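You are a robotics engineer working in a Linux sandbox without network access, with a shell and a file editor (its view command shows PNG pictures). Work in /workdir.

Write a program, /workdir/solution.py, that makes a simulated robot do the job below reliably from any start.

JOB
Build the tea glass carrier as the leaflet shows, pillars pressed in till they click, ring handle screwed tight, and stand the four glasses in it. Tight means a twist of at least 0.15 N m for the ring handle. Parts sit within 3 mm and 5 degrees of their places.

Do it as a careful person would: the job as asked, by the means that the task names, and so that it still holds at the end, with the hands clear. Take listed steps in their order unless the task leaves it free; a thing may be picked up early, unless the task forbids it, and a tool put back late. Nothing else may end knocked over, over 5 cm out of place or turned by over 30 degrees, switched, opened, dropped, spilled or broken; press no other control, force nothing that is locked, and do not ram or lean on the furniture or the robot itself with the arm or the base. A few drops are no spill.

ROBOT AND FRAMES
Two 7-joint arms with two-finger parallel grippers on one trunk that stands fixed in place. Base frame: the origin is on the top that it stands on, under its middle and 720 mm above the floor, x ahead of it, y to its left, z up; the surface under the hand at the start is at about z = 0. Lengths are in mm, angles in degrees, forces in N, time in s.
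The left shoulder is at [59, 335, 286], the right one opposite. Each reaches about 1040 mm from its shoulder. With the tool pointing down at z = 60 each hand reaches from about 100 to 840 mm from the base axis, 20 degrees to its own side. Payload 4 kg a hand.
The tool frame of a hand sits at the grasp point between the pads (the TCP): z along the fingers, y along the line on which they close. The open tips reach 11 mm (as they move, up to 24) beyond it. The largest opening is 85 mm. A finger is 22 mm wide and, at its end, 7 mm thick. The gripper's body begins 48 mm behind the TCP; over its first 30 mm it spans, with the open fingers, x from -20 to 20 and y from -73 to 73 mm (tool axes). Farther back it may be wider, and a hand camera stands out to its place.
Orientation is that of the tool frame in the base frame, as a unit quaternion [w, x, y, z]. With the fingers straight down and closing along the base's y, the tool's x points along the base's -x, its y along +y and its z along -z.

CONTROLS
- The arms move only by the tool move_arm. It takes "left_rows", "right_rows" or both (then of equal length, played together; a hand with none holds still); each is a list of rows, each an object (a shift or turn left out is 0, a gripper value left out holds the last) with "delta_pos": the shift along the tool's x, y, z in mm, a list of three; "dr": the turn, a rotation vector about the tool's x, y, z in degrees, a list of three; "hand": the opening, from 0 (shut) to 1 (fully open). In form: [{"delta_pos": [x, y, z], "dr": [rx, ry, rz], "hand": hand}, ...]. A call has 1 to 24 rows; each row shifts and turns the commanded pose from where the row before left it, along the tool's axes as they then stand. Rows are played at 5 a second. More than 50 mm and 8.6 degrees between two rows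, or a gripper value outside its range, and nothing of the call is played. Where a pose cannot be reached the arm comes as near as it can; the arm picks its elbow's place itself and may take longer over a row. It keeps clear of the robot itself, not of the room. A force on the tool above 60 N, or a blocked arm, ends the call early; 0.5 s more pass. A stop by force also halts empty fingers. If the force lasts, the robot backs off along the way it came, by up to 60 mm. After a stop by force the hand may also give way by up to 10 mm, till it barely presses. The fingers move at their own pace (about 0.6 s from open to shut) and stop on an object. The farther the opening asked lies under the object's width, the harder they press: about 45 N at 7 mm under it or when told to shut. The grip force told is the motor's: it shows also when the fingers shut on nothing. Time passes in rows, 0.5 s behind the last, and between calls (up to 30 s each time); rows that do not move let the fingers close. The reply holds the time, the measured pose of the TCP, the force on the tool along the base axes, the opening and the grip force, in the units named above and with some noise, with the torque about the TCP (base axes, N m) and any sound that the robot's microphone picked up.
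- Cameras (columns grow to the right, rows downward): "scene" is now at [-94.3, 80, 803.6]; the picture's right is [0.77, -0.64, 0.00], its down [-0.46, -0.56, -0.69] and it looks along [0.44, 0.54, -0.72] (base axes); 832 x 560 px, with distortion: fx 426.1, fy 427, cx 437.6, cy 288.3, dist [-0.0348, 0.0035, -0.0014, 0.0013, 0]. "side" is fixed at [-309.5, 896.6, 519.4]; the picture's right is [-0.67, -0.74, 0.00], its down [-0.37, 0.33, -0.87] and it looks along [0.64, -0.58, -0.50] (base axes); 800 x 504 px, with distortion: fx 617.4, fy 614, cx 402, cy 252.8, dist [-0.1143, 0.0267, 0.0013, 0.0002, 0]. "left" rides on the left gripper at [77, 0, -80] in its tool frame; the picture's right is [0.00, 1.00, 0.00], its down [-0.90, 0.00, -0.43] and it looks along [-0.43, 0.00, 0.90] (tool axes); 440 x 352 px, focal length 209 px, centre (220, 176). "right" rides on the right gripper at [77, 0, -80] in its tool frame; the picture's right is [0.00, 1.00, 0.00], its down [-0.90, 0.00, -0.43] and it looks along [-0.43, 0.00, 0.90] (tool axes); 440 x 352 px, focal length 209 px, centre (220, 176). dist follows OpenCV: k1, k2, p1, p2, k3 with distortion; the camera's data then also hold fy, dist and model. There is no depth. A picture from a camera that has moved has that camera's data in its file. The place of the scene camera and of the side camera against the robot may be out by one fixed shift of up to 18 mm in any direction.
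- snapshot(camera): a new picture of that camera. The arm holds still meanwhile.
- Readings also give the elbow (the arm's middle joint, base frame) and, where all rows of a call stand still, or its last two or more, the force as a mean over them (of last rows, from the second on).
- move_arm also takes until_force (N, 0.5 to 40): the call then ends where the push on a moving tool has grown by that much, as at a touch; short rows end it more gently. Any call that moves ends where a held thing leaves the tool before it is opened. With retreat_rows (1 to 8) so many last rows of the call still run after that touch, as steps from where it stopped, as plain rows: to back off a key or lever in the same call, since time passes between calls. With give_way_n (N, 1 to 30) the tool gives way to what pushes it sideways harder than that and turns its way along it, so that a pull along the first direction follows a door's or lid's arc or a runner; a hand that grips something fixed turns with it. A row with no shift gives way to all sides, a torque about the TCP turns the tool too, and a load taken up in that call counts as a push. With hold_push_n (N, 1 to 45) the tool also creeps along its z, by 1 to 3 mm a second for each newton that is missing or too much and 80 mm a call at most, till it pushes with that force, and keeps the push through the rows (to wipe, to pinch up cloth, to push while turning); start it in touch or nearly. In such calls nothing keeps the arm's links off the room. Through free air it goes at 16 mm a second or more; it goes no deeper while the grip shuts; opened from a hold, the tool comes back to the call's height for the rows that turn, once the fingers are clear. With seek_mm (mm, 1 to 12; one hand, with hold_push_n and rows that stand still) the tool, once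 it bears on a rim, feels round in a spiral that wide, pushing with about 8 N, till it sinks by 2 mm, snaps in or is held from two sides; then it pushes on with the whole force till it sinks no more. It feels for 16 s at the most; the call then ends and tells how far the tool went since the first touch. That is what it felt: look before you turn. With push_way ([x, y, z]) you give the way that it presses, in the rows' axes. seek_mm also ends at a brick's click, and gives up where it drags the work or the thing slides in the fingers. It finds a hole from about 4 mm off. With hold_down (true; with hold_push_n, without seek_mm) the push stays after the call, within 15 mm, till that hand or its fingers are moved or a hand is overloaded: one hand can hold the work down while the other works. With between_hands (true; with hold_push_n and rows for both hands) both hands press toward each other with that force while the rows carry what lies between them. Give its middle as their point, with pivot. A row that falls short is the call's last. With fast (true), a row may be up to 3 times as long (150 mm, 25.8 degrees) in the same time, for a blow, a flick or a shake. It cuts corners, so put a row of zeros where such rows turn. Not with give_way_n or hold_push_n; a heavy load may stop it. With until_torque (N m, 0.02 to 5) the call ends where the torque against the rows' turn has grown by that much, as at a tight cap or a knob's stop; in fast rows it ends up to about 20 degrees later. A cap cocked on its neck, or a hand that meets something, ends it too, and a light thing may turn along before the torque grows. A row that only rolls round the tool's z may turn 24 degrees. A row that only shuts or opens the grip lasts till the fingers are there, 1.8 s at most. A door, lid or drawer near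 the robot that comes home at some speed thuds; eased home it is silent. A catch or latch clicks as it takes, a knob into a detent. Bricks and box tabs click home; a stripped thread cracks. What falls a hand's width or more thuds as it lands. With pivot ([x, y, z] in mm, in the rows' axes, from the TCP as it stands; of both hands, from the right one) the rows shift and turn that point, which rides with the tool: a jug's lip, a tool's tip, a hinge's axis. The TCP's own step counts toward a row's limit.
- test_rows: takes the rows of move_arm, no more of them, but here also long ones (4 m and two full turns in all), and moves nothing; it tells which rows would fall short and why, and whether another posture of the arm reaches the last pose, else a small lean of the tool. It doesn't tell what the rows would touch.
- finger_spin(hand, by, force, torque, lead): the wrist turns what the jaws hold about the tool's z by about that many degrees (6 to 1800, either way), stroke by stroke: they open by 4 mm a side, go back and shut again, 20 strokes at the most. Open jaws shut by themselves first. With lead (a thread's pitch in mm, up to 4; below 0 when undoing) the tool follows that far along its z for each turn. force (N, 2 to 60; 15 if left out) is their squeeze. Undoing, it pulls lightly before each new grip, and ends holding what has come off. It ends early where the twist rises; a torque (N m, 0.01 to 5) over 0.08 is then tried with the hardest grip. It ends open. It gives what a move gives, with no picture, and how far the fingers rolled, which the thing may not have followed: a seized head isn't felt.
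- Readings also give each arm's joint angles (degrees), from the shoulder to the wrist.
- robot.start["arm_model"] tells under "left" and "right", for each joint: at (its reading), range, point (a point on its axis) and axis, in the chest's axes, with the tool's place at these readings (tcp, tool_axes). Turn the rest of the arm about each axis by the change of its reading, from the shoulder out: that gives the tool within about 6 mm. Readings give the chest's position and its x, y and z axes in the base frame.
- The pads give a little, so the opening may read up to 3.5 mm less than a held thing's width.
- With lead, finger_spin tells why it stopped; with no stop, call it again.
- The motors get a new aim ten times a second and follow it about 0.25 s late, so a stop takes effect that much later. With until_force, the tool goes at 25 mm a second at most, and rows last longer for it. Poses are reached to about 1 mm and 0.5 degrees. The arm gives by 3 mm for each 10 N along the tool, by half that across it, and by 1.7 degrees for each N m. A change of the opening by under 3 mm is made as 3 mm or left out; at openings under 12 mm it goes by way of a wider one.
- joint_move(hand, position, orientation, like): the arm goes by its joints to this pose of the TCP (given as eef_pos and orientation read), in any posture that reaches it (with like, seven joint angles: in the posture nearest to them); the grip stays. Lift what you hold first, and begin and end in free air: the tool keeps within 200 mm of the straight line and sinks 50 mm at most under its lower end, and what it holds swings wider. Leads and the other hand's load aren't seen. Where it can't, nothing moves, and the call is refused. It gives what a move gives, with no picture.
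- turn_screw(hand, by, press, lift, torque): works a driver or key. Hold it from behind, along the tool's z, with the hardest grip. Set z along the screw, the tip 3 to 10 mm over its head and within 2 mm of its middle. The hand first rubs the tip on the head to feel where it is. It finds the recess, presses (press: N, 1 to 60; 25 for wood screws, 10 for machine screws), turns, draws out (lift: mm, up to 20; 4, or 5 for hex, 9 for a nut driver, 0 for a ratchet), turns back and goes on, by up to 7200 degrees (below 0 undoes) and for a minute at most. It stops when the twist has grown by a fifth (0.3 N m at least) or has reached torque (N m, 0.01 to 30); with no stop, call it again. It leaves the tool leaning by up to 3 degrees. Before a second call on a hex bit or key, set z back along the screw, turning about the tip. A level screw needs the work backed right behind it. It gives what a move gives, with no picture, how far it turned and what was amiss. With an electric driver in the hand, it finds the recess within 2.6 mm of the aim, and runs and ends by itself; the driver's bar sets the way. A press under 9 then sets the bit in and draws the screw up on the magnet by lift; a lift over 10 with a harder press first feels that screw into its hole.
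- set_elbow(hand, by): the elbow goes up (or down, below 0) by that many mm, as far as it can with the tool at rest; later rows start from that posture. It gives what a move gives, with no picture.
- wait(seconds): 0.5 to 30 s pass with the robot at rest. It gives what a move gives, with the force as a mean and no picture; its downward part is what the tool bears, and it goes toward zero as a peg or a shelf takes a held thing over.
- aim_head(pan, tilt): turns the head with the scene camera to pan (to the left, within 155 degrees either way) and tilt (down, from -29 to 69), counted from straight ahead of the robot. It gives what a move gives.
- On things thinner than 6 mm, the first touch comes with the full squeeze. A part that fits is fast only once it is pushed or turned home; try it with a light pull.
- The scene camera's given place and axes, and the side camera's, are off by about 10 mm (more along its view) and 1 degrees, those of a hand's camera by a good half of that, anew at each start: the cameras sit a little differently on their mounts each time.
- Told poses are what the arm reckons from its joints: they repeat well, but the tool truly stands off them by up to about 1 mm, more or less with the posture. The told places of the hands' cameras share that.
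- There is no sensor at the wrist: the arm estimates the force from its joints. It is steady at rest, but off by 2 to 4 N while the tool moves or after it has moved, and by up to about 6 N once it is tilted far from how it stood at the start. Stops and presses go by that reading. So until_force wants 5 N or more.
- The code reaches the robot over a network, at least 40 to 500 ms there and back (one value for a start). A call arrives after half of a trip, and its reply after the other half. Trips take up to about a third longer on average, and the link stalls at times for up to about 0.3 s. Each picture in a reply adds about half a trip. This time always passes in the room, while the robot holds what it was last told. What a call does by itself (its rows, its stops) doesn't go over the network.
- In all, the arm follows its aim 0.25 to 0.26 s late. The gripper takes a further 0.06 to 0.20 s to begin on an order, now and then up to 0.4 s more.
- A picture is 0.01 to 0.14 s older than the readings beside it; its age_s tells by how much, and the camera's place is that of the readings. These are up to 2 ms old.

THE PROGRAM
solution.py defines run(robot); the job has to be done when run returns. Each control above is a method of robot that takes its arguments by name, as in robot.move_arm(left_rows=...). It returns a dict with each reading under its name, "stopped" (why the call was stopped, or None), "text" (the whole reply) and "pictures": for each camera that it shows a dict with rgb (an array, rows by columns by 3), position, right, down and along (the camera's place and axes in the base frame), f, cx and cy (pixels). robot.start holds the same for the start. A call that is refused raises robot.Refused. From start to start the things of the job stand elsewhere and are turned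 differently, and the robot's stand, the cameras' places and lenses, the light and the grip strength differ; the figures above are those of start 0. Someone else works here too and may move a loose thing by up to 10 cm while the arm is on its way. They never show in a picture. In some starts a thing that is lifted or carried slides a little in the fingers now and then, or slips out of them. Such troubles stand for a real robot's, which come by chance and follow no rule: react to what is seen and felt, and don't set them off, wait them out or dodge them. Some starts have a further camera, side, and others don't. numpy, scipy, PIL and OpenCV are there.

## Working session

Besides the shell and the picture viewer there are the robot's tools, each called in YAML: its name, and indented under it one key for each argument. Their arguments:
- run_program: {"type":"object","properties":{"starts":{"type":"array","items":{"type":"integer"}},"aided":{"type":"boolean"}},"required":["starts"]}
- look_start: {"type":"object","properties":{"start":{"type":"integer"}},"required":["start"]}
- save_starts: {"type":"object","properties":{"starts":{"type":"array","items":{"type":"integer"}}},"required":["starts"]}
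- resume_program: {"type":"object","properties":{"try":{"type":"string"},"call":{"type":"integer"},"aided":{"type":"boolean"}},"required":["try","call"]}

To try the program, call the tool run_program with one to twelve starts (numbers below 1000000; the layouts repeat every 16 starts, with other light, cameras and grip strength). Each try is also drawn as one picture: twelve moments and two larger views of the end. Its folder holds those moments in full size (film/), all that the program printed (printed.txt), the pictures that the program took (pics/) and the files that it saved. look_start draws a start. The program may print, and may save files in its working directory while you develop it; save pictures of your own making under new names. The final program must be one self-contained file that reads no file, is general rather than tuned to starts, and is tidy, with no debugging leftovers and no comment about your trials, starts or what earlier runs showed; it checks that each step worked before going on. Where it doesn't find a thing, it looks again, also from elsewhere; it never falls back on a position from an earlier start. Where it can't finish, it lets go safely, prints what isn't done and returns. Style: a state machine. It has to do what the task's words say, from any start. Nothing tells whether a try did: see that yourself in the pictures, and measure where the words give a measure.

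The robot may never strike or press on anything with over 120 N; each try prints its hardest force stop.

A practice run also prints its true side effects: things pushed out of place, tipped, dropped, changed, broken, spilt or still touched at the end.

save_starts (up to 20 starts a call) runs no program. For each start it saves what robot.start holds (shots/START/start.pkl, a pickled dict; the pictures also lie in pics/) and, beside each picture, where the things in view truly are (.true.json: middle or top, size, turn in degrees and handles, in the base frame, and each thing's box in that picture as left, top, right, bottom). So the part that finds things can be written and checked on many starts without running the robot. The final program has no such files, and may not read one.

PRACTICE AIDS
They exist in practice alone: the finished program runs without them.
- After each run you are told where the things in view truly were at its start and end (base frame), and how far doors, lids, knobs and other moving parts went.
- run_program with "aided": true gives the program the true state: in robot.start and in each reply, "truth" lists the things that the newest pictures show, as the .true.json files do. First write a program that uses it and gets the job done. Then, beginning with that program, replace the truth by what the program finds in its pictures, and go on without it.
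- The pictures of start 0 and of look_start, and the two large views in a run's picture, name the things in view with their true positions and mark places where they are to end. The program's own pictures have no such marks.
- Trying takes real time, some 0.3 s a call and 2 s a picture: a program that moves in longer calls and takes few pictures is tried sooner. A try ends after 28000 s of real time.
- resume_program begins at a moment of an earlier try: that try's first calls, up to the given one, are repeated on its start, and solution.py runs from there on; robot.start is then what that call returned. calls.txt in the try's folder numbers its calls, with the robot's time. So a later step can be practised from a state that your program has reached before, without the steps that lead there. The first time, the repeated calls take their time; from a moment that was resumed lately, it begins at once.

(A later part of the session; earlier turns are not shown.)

```bash
cd /workdir && cat src/50_plan.py; ls runs/033_start4015; tail -n +715 runs/033_start4015/calls.txt | head -120
```

```text
# ---------------------------------------------------------------------------------------------
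# Planning
# ---------------------------------------------------------------------------------------------

FINGERTIPS = slice(0, 4)            # rows of hand_boxes()
NO_WAY = 100.0
FIRST_ROLL = -120.0                 # of the wrist, as the ring handle is set on the rod


def box_gaps(boxes, points):
    """The distance of each box from the nearest of the points."""
    points = points[(points > boxes.min((0, 1)) - 25).all(1) & (points < boxes.max((0, 1)) + 25).all(1)]
    outside = np.maximum(np.maximum(boxes[:, :1] - points, points - boxes[:, 1:]), 0)
    return np.sqrt((outside ** 2).sum(2).min(1, initial=25.0 ** 2))


def cheapest(options, limit=16.0):
    """The cost and the result of the best of the options (least cost, function for the further cost, result)."""
    best = (NO_WAY, None)
    for least, further, result in sorted(options, key=lambda option: option[0]):
        if least >= limit - 0.2:
            break
        if (cost := least + further()) < limit:
            limit, best = cost, (cost, result)
    return best


class Space:
    """Rates poses of the hand by how well the arm reaches them and how clear they are."""

    chance = np.random.default_rng(0)

    def __init__(self, arm, scene, variety, without=None):
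        self.arm, self.scene = arm, scene
        self.variety = variety          # a random share of each rating, so that a retry goes another way
        self.points = np.vstack([scene.obstacles(without), arm.column])

    def room(self, tool, opening, held=None):
        """The hand's clearance, up to 25; what the fingertips have counts for more than the rest."""
        boxes = hand_boxes(opening)
        if held:
            boxes = np.vstack([boxes, [[held.points.min(0), held.points.max(0)]]])
        corners = tool(box_corners(boxes))
        gaps = box_gaps(boxes, tool.inverse()(self.points))
        height = (corners[..., 2] - self.scene.floor(corners)).min(1)
        gaps[FINGERTIPS] *= 2.5
        height[FINGERTIPS] *= 20
        return min(gaps.min(), height.min())

    def cost(self, tool, opening):
        strain = self.arm.strain(tool)
        if strain > 1.2 or (room := self.room(tool, opening)) < 3:
            return NO_WAY
        return 1.5 * strain ** 2 + 3 * (max(0.0, 22 - room) / 18) ** 2

    def effort(self, tool):
        aim = self.arm.aim
        return (abs(self.arm.roll(tool) - self.arm.roll(aim)) / 400 + norm(tool.p - aim.p) / 1000 +
                self.variety * self.chance.random())

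    def free_spots(self, radius, count=8):
        """Places on the bare board with this much room around them, well apart from each other."""
        spots = self.scene.board(rectangle_points(np.subtract(BOARD_HALF, radius), 12))
        gaps = cdist(spots[:, :2], self.points[self.points[:, 2] > BOARD_HEIGHT + 3, :2]).min(1)
        chosen = []
        for k in np.argsort(-gaps):
            if gaps[k] > radius + 8 and len(chosen) < count and all(norm(spots[k] - s) > 45 for s in chosen):
                chosen.append(spots[k])
        return chosen


class Grasp(namedtuple("Grasp", "station width depth yaw lean bank play", defaults=[0, 26])):
    """Where a thing is gripped (a point in its frame), its width there, how far from the fingertips
    that point lies on the pads, the hand's yaw against the thing, its lean in the pads' plane, how
    far it is banked round a lying thing, and how much wider than the thing the fingers open."""

    @property
    def opening(self):
        return min(MAX_OPENING, self.width + self.play)

    @property
    def release(self):
        return max(self.opening - 6, self.width + 9)

    def tool(self, thing, scene):
        """The pose of the hand, raised as far as the fingertips need to stay off the ground."""
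        R = thing.frame @ rotation([self.bank, 0, 0]) @ tool_orientation(self.yaw) @ rotation([0, self.lean, 0])
        tool = Pose(thing.pose(self.station) - (fingertip(self.width) - self.depth) * R[:, 2], R)
        tips = tool(swept_tips(self.width, self.opening)) + 2 * CORNERS[:, None]
        ground = scene.floor(tips) if thing.shape is PLATE else scene.level(tips)
        rise = max(0.0, (ground + 1.2 - tips[..., 2]).max())
        level = unit(R[:, 0] * [1, 1, 0])
        shifts = sorted(np.linspace(-rise, rise, 11), key=abs)
        return max((tool.shifted(rise * UP + shift * level) for shift in shifts),
                   key=lambda pose: round(min(6.0, self.bite(thing, pose)), 1))

    def bite(self, thing, tool):
        """How far inside the pads' edges the station lies."""
        x, _, z = tool.inverse()(thing.pose(self.station))
        return min(11 - abs(x), fingertip(self.width) - z)


def mounting_grasps(shape, most_lean=30):
    """Grasps of an upright thing from which it can be put in its place."""
    if shape is PLATE:
        return [Grasp(SEAT_OFFSET * side - 3 * UP, 33.5, 7.0, heading(side) + 180, lean)
                for side in SIDES for lean in (0, -8, 8, -16, 16)]
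    station, width, depth = {PILLAR: (12, 14, 10.5), SLEEVE: (13, 22, 12), HANDLE: (-22, 26, 5.5),
                             GLASS: (32, 54, 12)}[shape]
    yaws, leans = ((90, 270), (0,)) if shape is HANDLE else (range(0, 360, 15), range(-most_lean, most_lean + 1, 10))
    return [Grasp(station * UP, width, depth, yaw, lean) for yaw in yaws for lean in leans]


def righting_grasps(thing):
    """Grasps of a fallen thing that come from its top's side, so that it can be stood up."""
    station, width, depth = {PILLAR: (10, 14, 8), SLEEVE: (10, 22, 10), HANDLE: (Handle.RING_Z, 45, 8),
                             GLASS: (14, 50, 14)}[thing.shape]
    return [Grasp(station * UP, width, depth, yaw, sign * lean) for yaw, sign in ((0, 1), (180, -1))
            for lean in range(-10, 56, 5) if 20 <= thing.pose.tilt - lean <= 65]


def shifting_grasps(thing):
    """Grasps of a fallen thing by which it can be laid down somewhere better."""
    station, width, depth = {PILLAR: (0, 14, 8), SLEEVE: (0, 22, 12), HANDLE: (-26, 26, 10),
                             GLASS: (0, 48, 14)}[thing.shape]
    return [Grasp(station * UP, width, depth, yaw, lean, bank, 18) for yaw in (0, 180) for lean in range(-50, 51, 10)
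            for bank in range(-28, 29, 7)]


def tight_grasps(thing):
    """More such grasps, for where there is little room: barely open, off the middle, or end to end."""
    shape = thing.shape
    stations = {PILLAR: ((-12, 14), (0, 14), (14, 14)), SLEEVE: ((-14, 22), (0, 22), (14, 22)),
                HANDLE: ((-28, 26), (-21, 26), (Handle.RING_Z, 45)), GLASS: ((-22, 44), (0, 48), (20, 51))}[shape]
    grasps = [Grasp(station * UP, width, 14 if shape is GLASS else 8, yaw, lean, bank, 10)
              for station, width in stations for yaw in (0, 180) for lean in range(-45, 46, 15)
              for bank in range(-30, 31, 10) if not (bank and station == Handle.RING_Z)]
    if shape in (PILLAR, SLEEVE) and abs(thing.pose.tilt - 90) < 6:
        grasps += [Grasp(0 * UP, 2 * shape.half, 8, yaw, lean, 0, 12)
                   for yaw in (90, 270) for lean in range(-40, 41, 10)]
    return grasps


def tool_for(pose, hold):
    """The pose of the hand that takes a thing, held like this, to this pose; a lying one may stay rolled."""
    if pose.tilt > 45:
        across = unit(np.cross(hold.axis, UP))
        hold = Pose(hold.p, np.c_[np.cross(across, hold.axis), across, hold.axis])
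        pose = Pose(pose.p, spin(heading(pose.axis)) @ rotation([0, pose.tilt, 0]))
    return pose * hold.inverse()


class Kind(Enum):
    MOUNT = "put it in its place"
    STAND = "stand it on its foot"
    LAY = "lay it down where it can be stood up from"


def pick_cost(space, thing, grasp):
    tool = grasp.tool(thing, space.scene)
    bite = grasp.bite(thing, tool)
    if bite < 2.5:
        return NO_WAY
    return space.cost(tool, grasp.opening) + (max(0.0, 6 - bite) / 2.5) ** 2


class Errand:
    """Rates the places to which a part of this shape can be taken."""

    def __init__(self, space, shape, kind):
        self.space, self.shape, self.kind = space, shape, kind
        if kind is Kind.MOUNT:
            self.goals = [space.scene.base * seat for seat in space.scene.seats(shape)]
        elif shape is PLATE or shape is PILLAR and kind is Kind.STAND:
            self.goals = []
        elif kind is Kind.STAND:
            self.goals = [shape.resting(0, yaw).shifted(spot) for spot in space.free_spots(shape.radius + 12)
                          for yaw in range(0, 360, 20)]
        else:
            self.goals = [shape.resting(shape.tilts[-1][0], yaw).shifted(spot)
                          for spot in space.free_spots(shape.half + 8) for yaw in range(0, 360, 30)]
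        self.next_pick = cache(self.next_pick)

    def next_pick(self, goal):
        """The cost of taking the part up again from this goal."""
        thing = Thing(self.shape, goal)
        if self.kind is Kind.MOUNT:
            return 0.0
        if self.kind is Kind.STAND:
            grasps = [g for g in mounting_grasps(self.shape) if g.lean == 0 and g.yaw % 90 == 0]
        else:
            grasps = [g for g in righting_grasps(thing) if g.lean in (-40, 45, 50)]
        return min(pick_cost(self.space, thing, grasp) for grasp in grasps)

    def reachable_goal(self, hold, opening):
        """The best goal that the arm can reach from where it is, or None."""
        arm = self.space.arm
        for _ in range(8):
            _, goal = self.best_goal(hold, opening)
            if not goal:
                break
            tool, height = tool_for(goal, hold), max(200, arm.aim.p[2])
            if arm.flipped or arm.can_reach(arm.aim.at_height(height), tool.at_height(height), tool):
                return goal
            print('goal out of reach', goal.p)  # DEV
            self.goals.remove(goal)
        return None

    def best_goal(self, hold, opening):
        """The cost and the pose of the best goal for a part that has the pose hold in the hand."""
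        space, options = self.space, []
        leftmost = max((goal.p[1] for goal in self.goals), default=0)

        def further(goal, tool):
            cost = space.cost(tool, opening)
            return cost if cost >= NO_WAY else cost + self.next_pick(goal)

        for goal in self.goals:
            tool = tool_for(goal, hold)
            least = space.effort(tool) / 2 + min(NO_WAY, space.arm.strain(tool) ** 4)
            if self.shape is HANDLE and self.kind is Kind.MOUNT:
                least += abs(space.arm.roll(tool) - FIRST_ROLL) / 15
            if self.shape is PILLAR and self.kind is Kind.MOUNT:
                least += (leftmost - goal.p[1]) / SOCKET_OFFSET     # the cramped socket beside the glasses goes first
            options.append((least, partial(further, goal, tool), goal))
        return cheapest(options)


def plan(space, thing, due=True):
    """How to grip the thing and what to do with it: (grasp, kind), or None.

    A thing that is hard to get at, or that is not due but in the way, is taken to a better spot.
    """
    if thing.upright:
        direct, detour = (Kind.MOUNT, mounting_grasps(thing.shape)), (Kind.STAND, mounting_grasps(thing.shape, 40))
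        last_resort = (Kind.STAND, [grasp._replace(play=10) for grasp in detour[1]])
    else:
        direct = (Kind.MOUNT if thing.shape is PILLAR else Kind.STAND, righting_grasps(thing))
        detour, last_resort = (Kind.LAY, shifting_grasps(thing)), (Kind.LAY, tight_grasps(thing))
    for (kind, grasps), limit in ((direct, 12 if thing.moves else 7), (detour, 16), (direct, 16), (last_resort, 16)):
        if not due if kind is Kind.MOUNT else thing.moves > 3:
            continue
        errand, options = Errand(Space(space.arm, space.scene, space.variety, thing), thing.shape, kind), []
        for grasp in grasps:
            tool = grasp.tool(thing, space.scene)
            least = pick_cost(space, thing, grasp) + space.effort(tool) + 6 * abs(tool.R[2, 1])
            least += abs(grasp.lean) / 15 if thing.upright or kind is Kind.LAY else 0
            goal = partial(errand.best_goal, tool.inverse() * thing.pose, grasp.opening)
            options.append((least, cache(lambda goal=goal: goal()[0]), grasp))
        for _ in range(16):
            _, grasp = cheapest(options, limit)
            print(kind.name, 'cost', _)  # DEV
            if not grasp:
                break
            tool = grasp.tool(thing, space.scene)
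            if space.arm.can_reach(tool.at_height(max(200, space.arm.aim.p[2])), tool):
                return grasp, kind
            options = [option for option in options if option[2] is not grasp]
    return None


calls.txt
film
film.png
pics
printed.txt
solution.py
715 927.9 s set_elbow
716 928.0 s snapshot
717 929.9 s test_rows
718 930.2 s test_rows
719 930.2 s test_rows
720 930.3 s test_rows
721 932.7 s move_arm
722 941.1 s joint_move
723 944.3 s move_arm
724 947.3 s move_arm
725 950.3 s move_arm
726 950.3 s snapshot
727 952.0 s move_arm
728 952.1 s snapshot
729 953.1 s move_arm
730 954.1 s move_arm
731 955.1 s move_arm
732 957.8 s move_arm
733 958.8 s move_arm
734 959.8 s move_arm
735 960.8 s move_arm
736 962.4 s move_arm
737 963.8 s move_arm
738 964.1 s test_rows
739 967.5 s move_arm
740 970.5 s move_arm
741 973.4 s move_arm
742 976.2 s move_arm
743 979.0 s move_arm
744 981.8 s move_arm
745 981.8 s snapshot
746 982.9 s move_arm
747 984.3 s move_arm
748 985.6 s move_arm
749 987.2 s move_arm
750 987.3 s snapshot
751 987.7 s test_rows
752 988.6 s move_arm
753 990.0 s move_arm
754 990.2 s snapshot
755 991.2 s move_arm
756 992.5 s move_arm
757 993.9 s move_arm
758 995.5 s move_arm
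759 995.6 s snapshot
760 995.9 s test_rows
761 996.9 s move_arm
762 998.3 s move_arm
763 998.4 s snapshot
764 999.5 s move_arm
765 1000.8 s move_arm
766 1002.2 s move_arm
767 1003.8 s move_arm
768 1003.8 s snapshot
769 1004.2 s test_rows
770 1005.2 s move_arm
771 1006.7 s move_arm
772 1006.8 s snapshot
773 1007.9 s move_arm
774 1009.2 s move_arm
775 1010.6 s move_arm
776 1012.4 s move_arm
777 1012.5 s snapshot
778 1012.8 s test_rows
779 1013.8 s move_arm
780 1015.4 s move_arm
781 1015.5 s snapshot
782 1016.5 s move_arm
783 1017.9 s move_arm
784 1019.2 s move_arm
785 1021.0 s move_arm
786 1021.1 s snapshot
787 1021.5 s test_rows
788 1022.5 s move_arm
789 1023.8 s move_arm
790 1023.9 s snapshot
791 1025.0 s move_arm
792 1026.3 s move_arm
793 1027.7 s move_arm
794 1029.2 s move_arm
795 1029.3 s snapshot
796 1029.6 s test_rows
797 1030.6 s move_arm
798 1032.0 s move_arm
799 1032.1 s snapshot
800 1033.1 s move_arm
801 1034.3 s move_arm
802 1035.7 s move_arm
803 1037.3 s move_arm
804 1037.4 s snapshot
805 1037.7 s test_rows
806 1038.7 s move_arm
807 1040.1 s move_arm
808 1040.2 s snapshot
809 1041.3 s move_arm
810 1042.6 s move_arm
811 1044.0 s move_arm
812 1045.5 s move_arm
813 1045.6 s snapshot
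814 1046.0 s test_rows
815 1047.2 s move_arm
816 1048.5 s move_arm
817 1048.6 s snapshot
818 1049.7 s move_arm
819 1051.0 s move_arm
820 1052.4 s move_arm
821 1054.0 s move_arm
822 1054.0 s snapshot
823 1054.4 s test_rows
824 1055.4 s move_arm
825 1056.7 s move_arm
826 1056.8 s snapshot
827 1057.9 s move_arm
828 1059.3 s move_arm
829 1062.4 s move_arm
830 1065.3 s move_arm
831 1068.3 s move_arm
832 1071.3 s move_arm
833 1074.2 s move_arm
834 1077.1 s move_arm
```

```bash
cd /workdir && cat devlib.py && cat build.py && cat mkresume.py && ls runs/033_start4015/pics | tail -80 | tr '\n' ' '
```

```text
# ---- dev hooks
import pickle as _pk
np.set_printoptions(precision=2,suppress=True,linewidth=200)
_N=[0]; _LAST={}
import builtins as _b
def print(*a,**k):
    with open('log.txt','a') as f: _b.print(*a,file=f,**k)
_TN={'pillar':'brass pillar','plate':'teal hole plate','sleeve':'red sleeve','ring handle':'ring handle','glass':'tea glass'}
def _look(self):
    o=self.arm.robot.snapshot(camera=self.arm.side)
    pic=o["pictures"][self.arm.side]
    v=View(self,pic,self.arm.pose,self.arm.opening)
    v.truth=o.get('truth'); v.n=_N[0]
    h=_LAST.get('hand');h=h and h.held
    _pk.dump(dict(pic=pic,tool=(v.tool.p,v.tool.R),opening=v.opening,truth=o.get('truth'),corr=(self.correction.p,self.correction.R),t=self.arm.reply['t'],gain=self.gain,joints=self.arm.read('joint angles'),held=h and (h.shape.name,h.pose.p,h.pose.R)),open('view%03d.pkl'%_N[0],'wb'))
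    _N[0]+=1
    return v
Camera.look=_look
def _err(view,shape,pose):
    T=[t for t in view.truth or [] if t['name']==_TN[shape.name]]
    if not T: return ''
    t=min(T,key=lambda t:norm(t['centre']-pose.p))
    return 'v%d true-est %s tilt %s/%.1f'%(view.n,np.round(t['centre']-pose.p,1),t.get('tilt'),pose.tilt)
_rh=Hand.refit_held
def _rh2(self,view):
    _LAST['hand']=self;r=_rh(self,view);print('     ',_err(view,self.held.shape,view.tool*self.held.pose),'moved %.1f'%r);return r
Hand.refit_held=_rh2
_rf=Hand.refit
def _rf2(self,thing,views):
    _LAST['hand']=self
    try: _rf(self,thing,views)
    finally: views and print('     ',_err(views[-1],thing.shape,thing.pose))
Hand.refit=_rf2
_pl=Arm.play
def _pl2(self,rows,**o):
    r=_pl(self,rows,**o)
    if 'heard' in r['text'] and 'snap' not in r['text']: print('HEARD',r['t'],r['text'].split('heard')[1][:80])
    return r
Arm.play=_pl2
_choose=Job.choose
def _dump(self):
    P=lambda p:(p.p.tolist(),p.R.tolist());sc=self.scene
    d=dict(t=self.arm.reply['t'],corr=P(self.camera.correction),gain=self.camera.gain.tolist(),board=P(sc.board),leaflet=sc.leaflet,base=P(sc.base),
           loose=[(t.shape.name,P(t.pose)) for t in sc.loose],mounted=[(t.shape.name,P(t.pose)) for t in sc.mounted],model=self.robot.start.get('arm_model'))
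    open('state%02d%s.txt'%(len(sc.mounted),'_%d'%self.all_setbacks if self.setbacks else ''),'w').write(repr(d))
    return _choose(self)
_dump.__name__='choose';Job.choose=_dump
import sys,glob
s=''.join(open(f).read() for f in sorted(glob.glob('src/*.py')))
open('lib.py','w').write(s)
if len(sys.argv)==1: s=''.join(l for l in s.splitlines(True) if not l.rstrip().endswith('# DEV'))
for f in sys.argv[1:]: s+='\n'+open(f).read()
open('solution.py','w').write(s.rstrip('\n')+'\n')
import sys,subprocess
run,n=sys.argv[1],int(sys.argv[2])
txt=open(f'runs/{run}/state{n:02d}.txt').read();t=eval(txt)['t']
call=[l.split()[0] for l in open(f'runs/{run}/calls.txt') if abs(float(l.split()[1])-t)<0.06][0]
open('t_resume.py','w').write('_S='+txt+'''
def run(robot):
    robot.start.setdefault('arm_model',_S['model'])
    job=Job(robot);SH={s.name:s for s in STEPS}
    job.camera.correction=Pose(*_S['corr']);job.camera.gain=np.array(_S['gain'],np.float32);job.camera.slack=3
    sc=job.scene=Scene(Pose(*_S['board']),_S['leaflet'],Pose(*_S['base']))
    sc.loose=[Thing(SH[n],Pose(*p)) for n,p in _S['loose']];sc.mounted=[Thing(SH[n],Pose(*p)) for n,p in _S['mounted']]
    job.hand=Hand(job.arm,job.camera,sc)
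    job.make_room=job.choose;job.run()
''')
subprocess.run(['python3','build.py','devlib.py','t_resume.py']+sys.argv[3:]);print('call',call)
652_left.json 652_left.png 654_left.json 654_left.png 670_left.json 670_left.png 674_left.json 674_left.png 678_left.json 678_left.png 680_left.json 680_left.png 694_left.json 694_left.png 696_left.json 696_left.png 710_left.json 710_left.png 714_left.json 714_left.png 718_left.json 718_left.png 720_left.json 720_left.png 735_left.json 735_left.png 737_left.json 737_left.png 753_left.json 753_left.png 757_left.json 757_left.png 762_left.json 762_left.png 768_left.json 768_left.png 778_left.json 778_left.png 780_left.json 780_left.png 798_left.json 798_left.png 803_left.json 803_left.png 807_left.json 807_left.png 812_left.json 812_left.png 816_left.json 816_left.png 821_left.json 821_left.png 825_left.json 825_left.png 830_left.json 830_left.png 834_left.json 834_left.png 839_left.json 839_left.png 843_left.json 843_left.png 849_left.json 849_left.png 853_left.json 853_left.png 858_left.json 858_left.png 862_left.json 862_left.png 867_left.json 867_left.png 871_left.json 871_left.png 876_left.json 876_left.png 880_left.json 880_left.png 889_left.json 889_left.png 
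```

```bash
cd /workdir && sed -n 660,745p runs/033_start4015/calls.txt | tr '\n' ';'; cat o41.py; cat o36.py; cat vw.py
```

```text
660 863.0 s snapshot;661 864.1 s test_rows;662 864.2 s test_rows;663 865.8 s move_arm;664 865.9 s snapshot;665 867.0 s test_rows;666 868.0 s move_arm;667 870.0 s move_arm;668 870.1 s snapshot;669 871.7 s move_arm;670 871.8 s snapshot;671 872.8 s move_arm;672 873.8 s move_arm;673 874.8 s move_arm;674 876.5 s move_arm;675 877.5 s move_arm;676 878.5 s move_arm;677 879.5 s move_arm;678 881.1 s move_arm;679 882.5 s move_arm;680 882.6 s test_rows;681 884.6 s move_arm;682 886.8 s move_arm;683 889.0 s move_arm;684 889.1 s snapshot;685 890.3 s move_arm;686 890.4 s snapshot;687 891.5 s move_arm;688 892.5 s move_arm;689 893.4 s move_arm;690 894.4 s move_arm;691 898.1 s move_arm;692 899.0 s move_arm;693 900.0 s move_arm;694 901.0 s move_arm;695 902.0 s move_arm;696 903.4 s move_arm;697 904.8 s move_arm;698 906.1 s move_arm;699 906.2 s test_rows;700 907.2 s move_arm;701 908.6 s move_arm;702 908.7 s snapshot;703 908.8 s test_rows;704 912.0 s move_arm;705 915.0 s move_arm;706 915.1 s snapshot;707 915.2 s test_rows;708 916.2 s move_arm;709 918.4 s move_arm;710 920.6 s move_arm;711 920.6 s snapshot;712 920.8 s test_rows;713 922.6 s move_arm;714 926.2 s move_arm;715 927.9 s set_elbow;716 928.0 s snapshot;717 929.9 s test_rows;718 930.2 s test_rows;719 930.2 s test_rows;720 930.3 s test_rows;721 932.7 s move_arm;722 941.1 s joint_move;723 944.3 s move_arm;724 947.3 s move_arm;725 950.3 s move_arm;726 950.3 s snapshot;727 952.0 s move_arm;728 952.1 s snapshot;729 953.1 s move_arm;730 954.1 s move_arm;731 955.1 s move_arm;732 957.8 s move_arm;733 958.8 s move_arm;734 959.8 s move_arm;735 960.8 s move_arm;736 962.4 s move_arm;737 963.8 s move_arm;738 964.1 s test_rows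;739 967.5 s move_arm;740 970.5 s move_arm;741 973.4 s move_arm;742 976.2 s move_arm;743 979.0 s move_arm;744 981.8 s move_arm;745 981.8 s snapshot;from vw import *
import lib,resource,builtins
lib.print=lambda *a,**k:None
r=sys.argv[1];S=eval(open(r+'/state00.txt').read())
F=sorted(glob.glob(r+'/view*.pkl'));V=[view(f) for f in F[:17]]
for v in V: v.camera.correction=Pose(*S['corr']);v.camera.gain=np.array(S['gain'],np.float32)
sc=Scene(Pose(*S['board']),S['leaflet'],Pose(*S['base']))
m0=resource.getrusage(0).ru_maxrss/1024;t=time.process_time();w=time.time();sc.search(V)
builtins.print(r,len(sc.loose),'cpu %.1f wall %.1f'%(time.process_time()-t,time.time()-w),'MB',m0,resource.getrusage(0).ru_maxrss/1024)
from vw import *
import cv2
r=sys.argv[1];F=sorted(glob.glob(r+'/view*.pkl'))
ims=[]
for i in map(int,sys.argv[2:]):
    v=view(F[i]);im=cv2.resize(np.asarray(v.d['pic']['rgb']),None,fx=2,fy=2,interpolation=cv2.INTER_CUBIC);ims.append(im)
while len(ims)%2: ims.append(ims[0]*0)
cv2.imwrite('v/a.png',np.vstack([np.hstack(ims[i:i+2]) for i in range(0,len(ims),2)])[:,:,::-1])
import pickle,glob,sys,time,numpy as np
import lib
from lib import *
np.set_printoptions(precision=2,suppress=True,linewidth=200)
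def view(f):
    d=pickle.load(open(f,'rb'))
    class C: correction=Pose(*d['corr']);slack=3;gain=d['gain']
    v=View(C,d['pic'],Pose(*d['tool']),d['opening']);v.d=d;v.truth=d['truth'] or [];return v
```

```bash
cd /workdir && python3 build.py devlib.py && echo ok
```

```text
ok
```

run_program:
  starts: [4015,4031]
  aided: true

```text
start 4015: the program ran to its end; ended at 906 s after 723 calls; force stops 0; side effects: none; picture: runs/034_start4015/film.png
truly, at the start (base frame, mm): teal hole plate middle [249.0, 225.0, 22.0], turned -90.0 degrees; red sleeve middle [499.0, 113.0, 34.0], turned 28.0 degrees; tea glass middle [130.0, 406.0, 23.0], turned 108.0 degrees; tea glass middle [299.0, 380.0, 52.0], turned -90.0 degrees; tea glass middle [420.0, 386.0, 52.0], turned -36.0 degrees; tea glass middle [506.0, 340.0, 52.0], turned 0.0 degrees; brass pillar middle [217.0, 107.0, 41.0], turned -90.0 degrees; brass pillar middle [217.0, 52.0, 41.0], turned -90.0 degrees; brass pillar middle [272.0, 107.0, 41.0], turned -90.0 degrees; brass pillar middle [272.0, 52.0, 41.0], turned -90.0 degrees; ring handle middle [484.0, 20.0, 13.0], turned -171.0 degrees; mug middle [383.0, 575.0, 124.0], turned -128.0 degrees; tea cup middle [472.0, 581.0, 116.0], turned -97.0 degrees; mug middle [314.0, 582.0, 124.0], turned -114.0 degrees; serving tray middle [450.0, 650.0, 100.0], turned -90.0 degrees; tea cup middle [547.0, 574.0, 116.0], turned -92.0 degrees
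truly, at the end (base frame, mm): teal hole plate middle [433.0, 224.0, 74.0], turned -90.0 degrees; red sleeve middle [433.0, 225.0, 102.0], turned 45.0 degrees; tea glass middle [112.0, 408.0, 43.0], turned 13.0 degrees; tea glass middle [473.0, 265.0, 72.0], turned -105.0 degrees; tea glass middle [392.0, 184.0, 72.0], turned -66.0 degrees; tea glass middle [473.0, 184.0, 72.0], turned 45.0 degrees; brass pillar middle [433.0, 288.0, 49.0], turned -75.0 degrees; brass pillar middle [369.0, 225.0, 49.0], turned -45.0 degrees; brass pillar middle [497.0, 224.0, 49.0], turned -90.0 degrees; brass pillar middle [433.0, 160.0, 49.0], turned -45.0 degrees; ring handle middle [433.0, 224.0, 157.0], turned -113.0 degrees; mug middle [314.0, 582.0, 124.0], turned -114.0 degrees; tea bag middle [382.0, -325.0, 4.0], turned 24.0 degrees; saucer middle [275.0, -270.0, 9.0], turned -90.0 degrees; mug middle [383.0, 575.0, 124.0], turned -128.0 degrees; milk jug middle [480.0, -200.0, 50.0], turned 60.0 degrees

start 4031: the program ran to its end; ended at 913 s after 735 calls; force stops 0; side effects: none; picture: runs/034_start4031/film.png
truly, at the start (base frame, mm): teal hole plate middle [249.0, 225.0, 22.0], turned -90.0 degrees; red sleeve middle [499.0, 113.0, 34.0], turned 28.0 degrees; tea glass middle [130.0, 406.0, 23.0], turned 108.0 degrees; tea glass middle [299.0, 380.0, 52.0], turned -90.0 degrees; tea glass middle [420.0, 386.0, 52.0], turned -36.0 degrees; tea glass middle [506.0, 340.0, 52.0], turned 0.0 degrees; brass pillar middle [217.0, 107.0, 41.0], turned -90.0 degrees; brass pillar middle [217.0, 52.0, 41.0], turned -90.0 degrees; brass pillar middle [272.0, 107.0, 41.0], turned -90.0 degrees; brass pillar middle [272.0, 52.0, 41.0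], turned -90.0 degrees; ring handle middle [484.0, 20.0, 13.0], turned -171.0 degrees; tea cup middle [472.0, 581.0, 116.0], turned -97.0 degrees; mug middle [383.0, 575.0, 124.0], turned -128.0 degrees; tea cup middle [547.0, 574.0, 116.0], turned -92.0 degrees; serving tray middle [450.0, 650.0, 100.0], turned -90.0 degrees; mug middle [314.0, 582.0, 124.0], turned -114.0 degrees
truly, at the end (base frame, mm): teal hole plate middle [427.0, 225.0, 74.0], turned -87.0 degrees; red sleeve middle [427.0, 225.0, 102.0], turned 48.0 degrees; tea glass middle [389.0, 181.0, 72.0], turned 31.0 degrees; tea glass middle [465.0, 266.0, 72.0], turned -117.0 degrees; tea glass middle [469.0, 187.0, 72.0], turned -104.0 degrees; tea glass middle [385.0, 262.0, 72.0], turned 108.0 degrees; brass pillar middle [491.0, 227.0, 49.0], turned -57.0 degrees; brass pillar middle [425.0, 289.0, 49.0], turned -72.0 degrees; brass pillar middle [363.0, 222.0, 49.0], turned -87.0 degrees; brass pillar middle [430.0, 161.0, 49.0], turned -43.0 degrees; ring handle middle [427.0, 225.0, 157.0], turned -134.0 degrees; carrier base middle [427.0, 225.0, 73.0], turned -88.0 degrees; pale parts board middle [342.0, 225.0, 11.0], turned -90.0 degrees; tea bag middle [382.0, -325.0, 4.0], turned 24.0 degrees; saucer middle [275.0, -270.0, 9.0], turned -90.0 degrees; milk jug middle [480.0, -200.0, 50.0], turned 60.0 degrees
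```

```bash
cd /workdir && tail -n 75 runs/034_start4015/log.txt; echo ------; tail -n 75 runs/034_start4031/log.txt
```

```text
== put_down 824.2
goal (array([390.37,  59.41,  32.61]), -150)
held glass [-0.15 -0.    7.92] firm 0.13 slid 0.06 swung 0.02 moved -0.21 47.5
      v114 true-est [-12.5  -5.7   9.6] tilt 167/84.8 moved 0.0
lower [ 0.2   0.12 17.2 ] [-0.5 -2.1  1.7] stopped in row 3 (left hand): the force on the tool changed by as much as was asked; the commanded pose now lies on the row's line, as far along as the tool got []
Setback: the glass met something on its way down.
== recover 828.4
held glass [-0.24  0.    7.89] firm 0.15 slid 0.08 swung 0.03 moved -0.19 47.5
      v115 true-est [-12.2  -6.4   8.8] tilt 167/84.9 moved 0.1
== put_down 831.3
goal (array([390.37,  59.41,  32.61]), -150)
held glass [-0.15  0.02  7.91] firm 0.14 slid 0.06 swung 0.03 moved -0.20 47.5
      v116 true-est [-12.   -6.7   8.6] tilt 167/85.1 moved 0.1
lower [-0.01 -0.06 17.21] [ 0.8 -1.6  2. ] stopped in row 3 (left hand): the force on the tool changed by as much as was asked; the commanded pose now lies on the row's line, as far along as the tool got []
Setback: the glass met something on its way down.
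== recover 835.5
held glass [-0.24  0.    7.89] firm 0.16 slid 0.08 swung 0.04 moved -0.17 47.5
      v117 true-est [-12.4  -6.9   9.2] tilt 168/85.1 moved 0.1
== put_down 838.4
goal (array([390.37,  59.41,  32.61]), -150)
held glass [-0.15  0.03  7.91] firm 0.16 slid 0.08 swung 0.03 moved -0.19 47.5
      v118 true-est [-12.4  -6.1   8.8] tilt 168/85.1 moved 0.1
lower [-0.02  0.35 17.21] [-0.8 -1.5  1. ] stopped in row 3 (left hand): the force on the tool changed by as much as was asked; the commanded pose now lies on the row's line, as far along as the tool got []
Setback: the glass met something on its way down.
== recover 842.6
held glass [-0.2  -0.    7.89] firm 0.15 slid 0.07 swung 0.04 moved -0.19 47.5
      v119 true-est [-12.6  -6.5   8.8] tilt 168/85.1 moved 0.1
== put_down 845.6
goal (array([390.37,  59.41,  32.61]), -150)
held glass [-0.19 -0.    7.9 ] firm 0.14 slid 0.07 swung 0.02 moved -0.20 47.5
      v120 true-est [-12.4  -6.2   9.5] tilt 168/85.1 moved 0.0
lower [ 0.04 -0.25 17.3 ] [-1.3 -0.3  1.3] stopped in row 3 (left hand): the force on the tool changed by as much as was asked; the commanded pose now lies on the row's line, as far along as the tool got []
Setback: the glass met something on its way down.
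== recover 849.7
held glass [-0.27  0.03  7.89] firm 0.14 slid 0.08 swung 0.03 moved -0.19 47.5
      v121 true-est [-12.2  -5.9   9.6] tilt 168/85.1 moved 0.1
== put_down 852.9
goal (array([390.37,  59.41,  32.61]), -150)
held glass [-0.19 -0.02  7.89] firm 0.17 slid 0.10 swung 0.03 moved -0.18 47.5
      v122 true-est [-12.7  -6.2   8.9] tilt 168/85.0 moved 0.1
lower [-0.05  0.33 17.  ] [ 0.7 -0.3  1.5] stopped in row 3 (left hand): the force on the tool changed by as much as was asked; the commanded pose now lies on the row's line, as far along as the tool got []
Setback: the glass met something on its way down.
== recover 857.0
held glass [-0.25 -0.04  7.89] firm 0.16 slid 0.09 swung 0.03 moved -0.19 47.5
      v123 true-est [-13.1  -6.6   9.7] tilt 168/85.0 moved 0.1
== put_down 859.9
goal (array([450.12,  59.28,  32.62]), -150)
held glass [-0.2  -0.02  7.9 ] firm 0.14 slid 0.07 swung 0.03 moved -0.18 47.5
      v124 true-est [-12.5  -5.9   8.9] tilt 168/85.1 moved 0.1
lower [-0.29 -0.53 16.68] [-1.  -1.7  2.7] stopped in row 3 (left hand): the force on the tool changed by as much as was asked; the commanded pose now lies on the row's line, as far along as the tool got []
Setback: the glass met something on its way down.
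== recover 864.3
held glass [-0.24 -0.02  7.9 ] firm 0.12 slid 0.05 swung 0.03 moved -0.21 47.5
      v125 true-est [-12.5  -6.7   9.5] tilt 169/85.1 moved 0.1
== put_down 867.3
goal (array([390.37,  59.41,  32.61]), -150)
held glass [-0.2  -0.01  7.9 ] firm 0.17 slid 0.09 swung 0.04 moved -0.20 47.5
      v126 true-est [-12.8  -6.4   9.5] tilt 169/85.0 moved 0.0
lower [-0.05 -0.26 16.79] [-0.5 -1.7  3.8] stopped in row 3 (left hand): the force on the tool changed by as much as was asked; the commanded pose now lies on the row's line, as far along as the tool got []
Setback: the glass met something on its way down.
== recover 872.7
held glass [-0.23  0.01  7.9 ] firm 0.16 slid 0.08 swung 0.05 moved -0.19 47.5
      v127 true-est [-13.   -6.9   9. ] tilt 169/85.0 moved 0.0
== put_down 875.9
goal (array([390.37,  59.41,  32.61]), -150)
held glass [-0.22 -0.03  7.89] firm 0.15 slid 0.08 swung 0.05 moved -0.18 47.5
      v128 true-est [-13.1  -6.    9.5] tilt 169/84.9 moved 0.1
lower [-0.23 -0.17 16.19] [-0.7 -0.4 -0.2] stopped in row 3 (left hand): the force on the tool changed by as much as was asked; the commanded pose now lies on the row's line, as far along as the tool got []
Setback: the glass met something on its way down.
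== finish 881.0
goal None
held glass [-0.12 -0.    7.91] firm 0.03 slid -0.02 swung -0.06 moved -0.29 47.5
      v129 true-est [-15.4   0.7   9.9] tilt 170/83.9 moved 0.2
lower [ 1.41  0.16 15.36] [ 0.9 -2.5  0.4] stopped in row 4 (left hand): the force on the tool changed by as much as was asked; the commanded pose now lies on the row's line, as far along as the tool got []
Not done: 1 x glass.
------
STAND cost 100.0
LAY cost 6.923021535778934
plan LAY Grasp(station=array([0., 0., 0.]), width=48, depth=14, yaw=0, lean=-30, bank=7, play=18)
refit glass [128.65 405.78  23.06] d [-0.11  0.39 -1.41] tilt 83.6 sup 0.78 n 336 score 0.57
      v106 true-est [ 1.3  0.2 -1.6] tilt 85/83.6
refit glass [128.38 405.84  22.85] d [-0.27  0.06 -1.75] tilt 83.9 sup 0.76 n 416 score 0.46
      v107 true-est [ 1.6  0.2 -1.4] tilt 85/83.9
gripped 48.0 44.2 [-0.8  0.2 -0.7] [-0.13 -0.18 -0.49]
== put_down 789.2
goal (array([462.79,  61.26,  32.61]), -150)
held glass [ 0.9  -0.36  9.45] firm 0.34 slid 0.39 swung 0.29 moved 0.12 48.0
      v108 true-est [2.1 0.  1. ] tilt 87/86.3 moved 3.1
held glass [ 0.52 -0.37  9.42] firm 0.46 slid 0.38 swung 0.32 moved 0.10 48.0
      v109 true-est [2.  0.4 0.2] tilt 85/85.2 moved 0.4
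lower [-0.46  0.54  1.76] [-1.4  0.4  1.1] stopped in row 6 (left hand): the force on the tool changed by as much as was asked; the commanded pose now lies on the row's line, as far along as the tool got []
== fetch 806.5
refit glass [464.32  61.5   32.79] d [1.52 0.24 0.18] tilt 85.9 sup 0.69 n 252 score 0.35
      v112 true-est [ 0.7 -0.5 -0.9] tilt 85/85.9
STAND cost 1.0273091807623724
plan STAND Grasp(station=array([ 0.,  0., 14.]), width=50, depth=14, yaw=0, lean=30, bank=0, play=26)
refit glass [464.38  61.43  33.03] d [ 0.06 -0.07  0.16] tilt 85.7 sup 0.69 n 337 score 0.39
      v113 true-est [ 0.6 -0.4 -1. ] tilt 85/85.7
refit glass [464.6  61.5  32.7] d [ 0.22  0.07 -0.33] tilt 85.6 sup 0.71 n 421 score 0.49
      v114 true-est [ 0.4 -0.5 -0.7] tilt 85/85.6
gripped 49.6 44.4 [-2.2  0.5  0.3] [ 0.12  0.38 -0.47]
== put_down 833.3
goal (array([367.23,  48.81,  51.49]), 80)
held glass [10.79  0.06 16.71] firm 0.46 slid 0.56 swung 0.38 moved 0.30 49.6
      v115 true-est [-0.1 -1.8 -0.3] tilt 1/1.1 moved 2.9
held glass [10.59  0.15 16.63] firm 0.65 slid 0.57 swung 0.53 moved 0.30 49.6
      v116 true-est [-0.3 -1.6 -0.9] tilt 1/0.5 moved 0.3
lower [0.24 0.29 3.77] [-1.9  1.2  1.5] stopped in row 6 (left hand): the force on the tool changed by as much as was asked; the commanded pose now lies on the row's line, as far along as the tool got []
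== fetch 848.0
refit glass [367.04  48.29  51.49] d [-0.19 -0.52 -0.  ] tilt 0.0 sup 0.98 n 57 score 0.76
      v117 true-est [-0.  -1.3  0.5] tilt 0/0.0
MOUNT cost 1.077950970344968
plan MOUNT Grasp(station=array([ 0.,  0., 32.]), width=54, depth=12, yaw=0, lean=-10, bank=0, play=26)
refit glass [367.15  48.75  51.5 ] d [ 0.11  0.46 -0.  ] tilt 0.0 sup 0.96 n 121 score 0.69
      v118 true-est [-0.1 -1.7  0.5] tilt 0/0.0
refit glass [367.14  48.85  51.49] d [-0.01  0.1  -0.01] tilt 0.0 sup 0.94 n 189 score 0.69
      v119 true-est [-0.1 -1.8  0.5] tilt 0/0.0
gripped 52.4 43.7 [-1.9  0.2  0.1] [-0.48 -0.15 -0.27]
== mount 867.7
goal (array([389.12, 182.96,  71.59]), 48)
held glass [ 5.46  0.03 40.  ] firm 0.74 slid 0.67 swung 0.63 moved 0.40 52.4
      v120 true-est [-0.1 -1.6 -0.2] tilt 0/0.5 moved 0.2
base [426.39 226.44  77.09] 3.21 sup 0.93 n 42
held glass [ 5.35  0.02 39.97] firm 0.76 slid 0.68 swung 0.64 moved 0.41 52.4
      v121 true-est [ 0.3 -1.   0.8] tilt 0/0.5 moved 0.1
base [426.41 226.37  77.09] 3.24 sup 0.89 n 83
lower [ 0.68 -0.34 -0.17] [-2.1  0.8  6.9] None []
lower [ 0.58 -1.04 -0.17] [-0.5  1.3  6.7] None []
== check 888.9
base [425.93 225.76  77.09] 3.17 sup 1.00 n 27
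seated? glass 1 [ 0.64 -0.1  -1.54] tilt 0.7 score 0.65
rim 0.80
== choose 891.5
== inspect 891.5
board [341.91 225.33   9.  ] 0.54305295433505 1.0
base [425.88 225.75  77.09] 3.08 sup 1.00 n 26
base [426.57 225.66  77.09] 3.30 sup 1.00 n 92
seated? glass 4 [-0.65 -0.46  0.18] tilt 0.8 score 0.50
rim 0.59
seated? glass 4 [-0.39  0.07 -0.09] tilt 0.8 score 0.52
rim 0.81
seated? glass 4 [-0.76 -0.09 -0.33] tilt 0.2 score 0.52
rim 0.84
seated? glass 4 [-0.3   0.09 -0.15] tilt 1.9 score 0.51
rim 0.87
off seat [39.05 39.91 42.5 ] [-0.95 -0.09  0.  ] sup 0.52
off seat [ 39.89 -39.51  42.5 ] [-0.11  0.49  0.  ] sup 0.70
off seat [-41.16  39.54  42.5 ] [-1.16 -0.46  0.  ] sup 0.72
off seat [-40.03 -41.47  42.5 ] [-0.03 -1.47  0.  ] sup 0.71
== finish 910.5
The carrier is built and the four glasses stand in it.
```

View /workdir/runs/034_start4015/film.png

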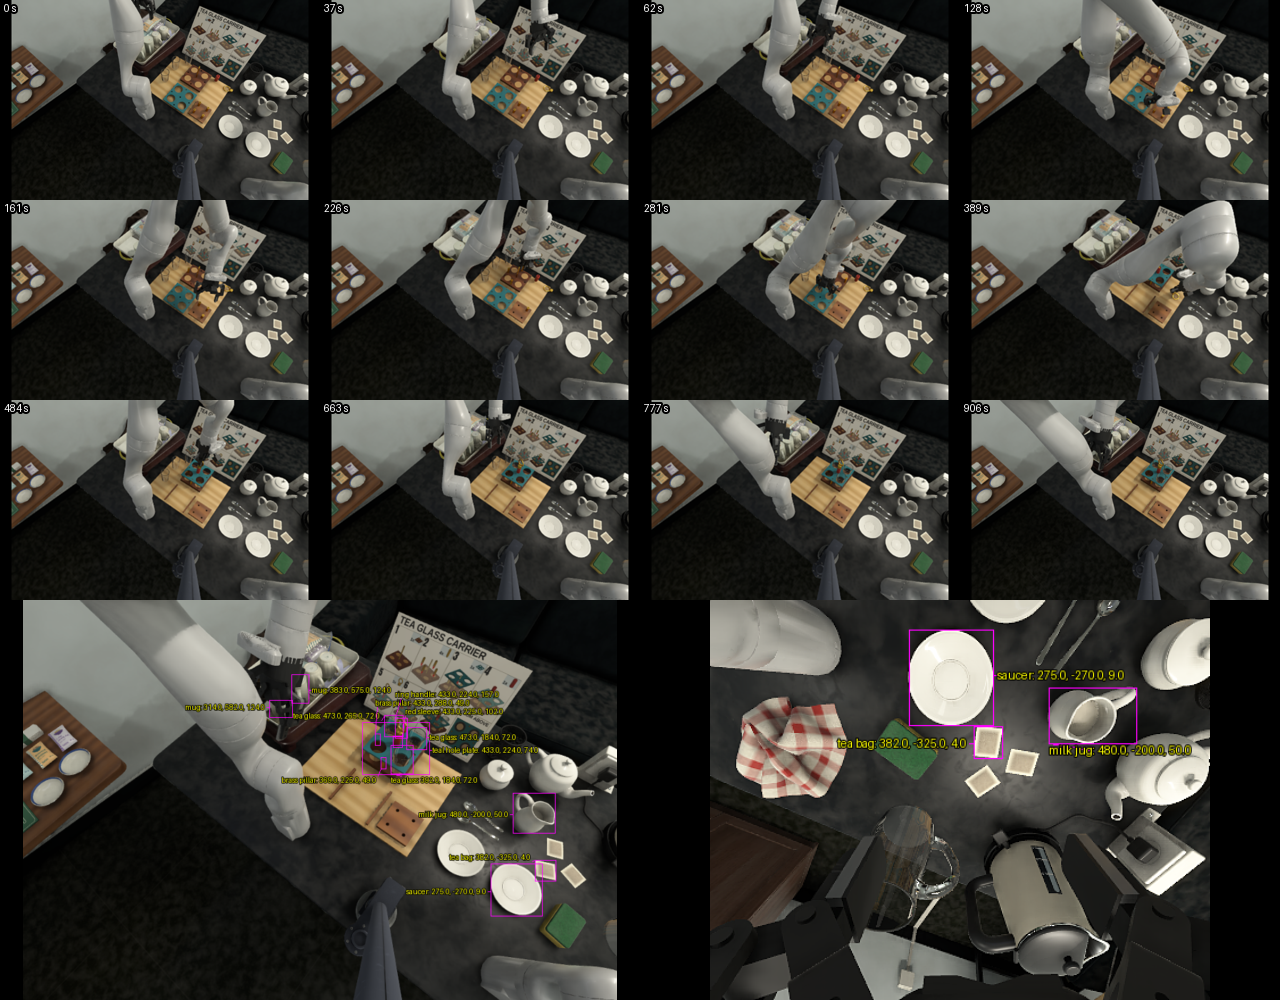

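```bash
cd /workdir && tail -n 100 runs/034_start4015/log.txt | head -30; python3 o36.py runs/034_start4015 111 112 113 114; grep -a -c . runs/034_start4015/log.txt
```

```text
LAY cost 7.235817927046189
plan LAY Grasp(station=array([0., 0., 0.]), width=48, depth=14, yaw=180, lean=30, bank=7, play=18)
refit glass [129.89 406.71  22.88] d [-0.08 -0.14 -1.56] tilt 84.2 sup 0.77 n 342 score 0.61
      v108 true-est [ 0.1 -0.7 -1.2] tilt 85/84.2
refit glass [129.62 406.34  22.53] d [-0.27 -0.36 -1.67] tilt 84.0 sup 0.79 n 427 score 0.61
      v109 true-est [ 0.4 -0.3 -1.3] tilt 85/84.0
gripped 48.5 40.4 [ 0.9 -0.5 -0.3] [-0.09  0.04  0.1 ]
== put_down 793.7
goal (array([390.37,  59.41,  32.61]), -150)
held glass [-0.14 -0.01  7.91] firm 0.13 slid 0.05 swung 0.01 moved -0.19 47.5
      v110 true-est [-12.5  -6.4   8.4] tilt 167/85.3 moved 0.1
lower [ 0.1  -0.08 17.31] [0.9 0.3 2.5] stopped in row 3 (left hand): the force on the tool changed by as much as was asked; the commanded pose now lies on the row's line, as far along as the tool got []
Setback: the glass met something on its way down.
== recover 813.8
held glass [-0.22  0.01  7.91] firm 0.16 slid 0.08 swung 0.03 moved -0.13 47.5
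      v111 true-est [-11.9  -6.    9.5] tilt 167/84.8 moved 0.1
== put_down 817.0
goal (array([390.37,  59.41,  32.61]), -150)
held glass [-0.13  0.06  7.92] firm 0.14 slid 0.06 swung 0.01 moved -0.19 47.5
      v112 true-est [-12.1  -6.5   9.3] tilt 168/85.3 moved 0.1
lower [-0.14 -0.23 17.4 ] [-0.2 -2.5  1.2] stopped in row 3 (left hand): the force on the tool changed by as much as was asked; the commanded pose now lies on the row's line, as far along as the tool got []
Setback: the glass met something on its way down.
== recover 821.1
held glass [-0.18  0.01  7.91] firm 0.13 slid 0.05 swung 0.03 moved -0.19 47.5
      v113 true-est [-12.3  -6.7   8.8] tilt 168/85.3 moved 0.1
== put_down 824.2
goal (array([390.37,  59.41,  32.61]), -150)
held glass [-0.15 -0.    7.92] firm 0.13 slid 0.06 swung 0.02 moved -0.21 47.5
      v114 true-est [-12.5  -5.7   9.6] tilt 167/84.8 moved 0.0
lower [ 0.2   0.12 17.2 ] [-0.5 -2.1  1.7] stopped in row 3 (left hand): the force on the tool changed by as much as was asked; the commanded pose now lies on the row's line, as far along as the tool got []
440
```

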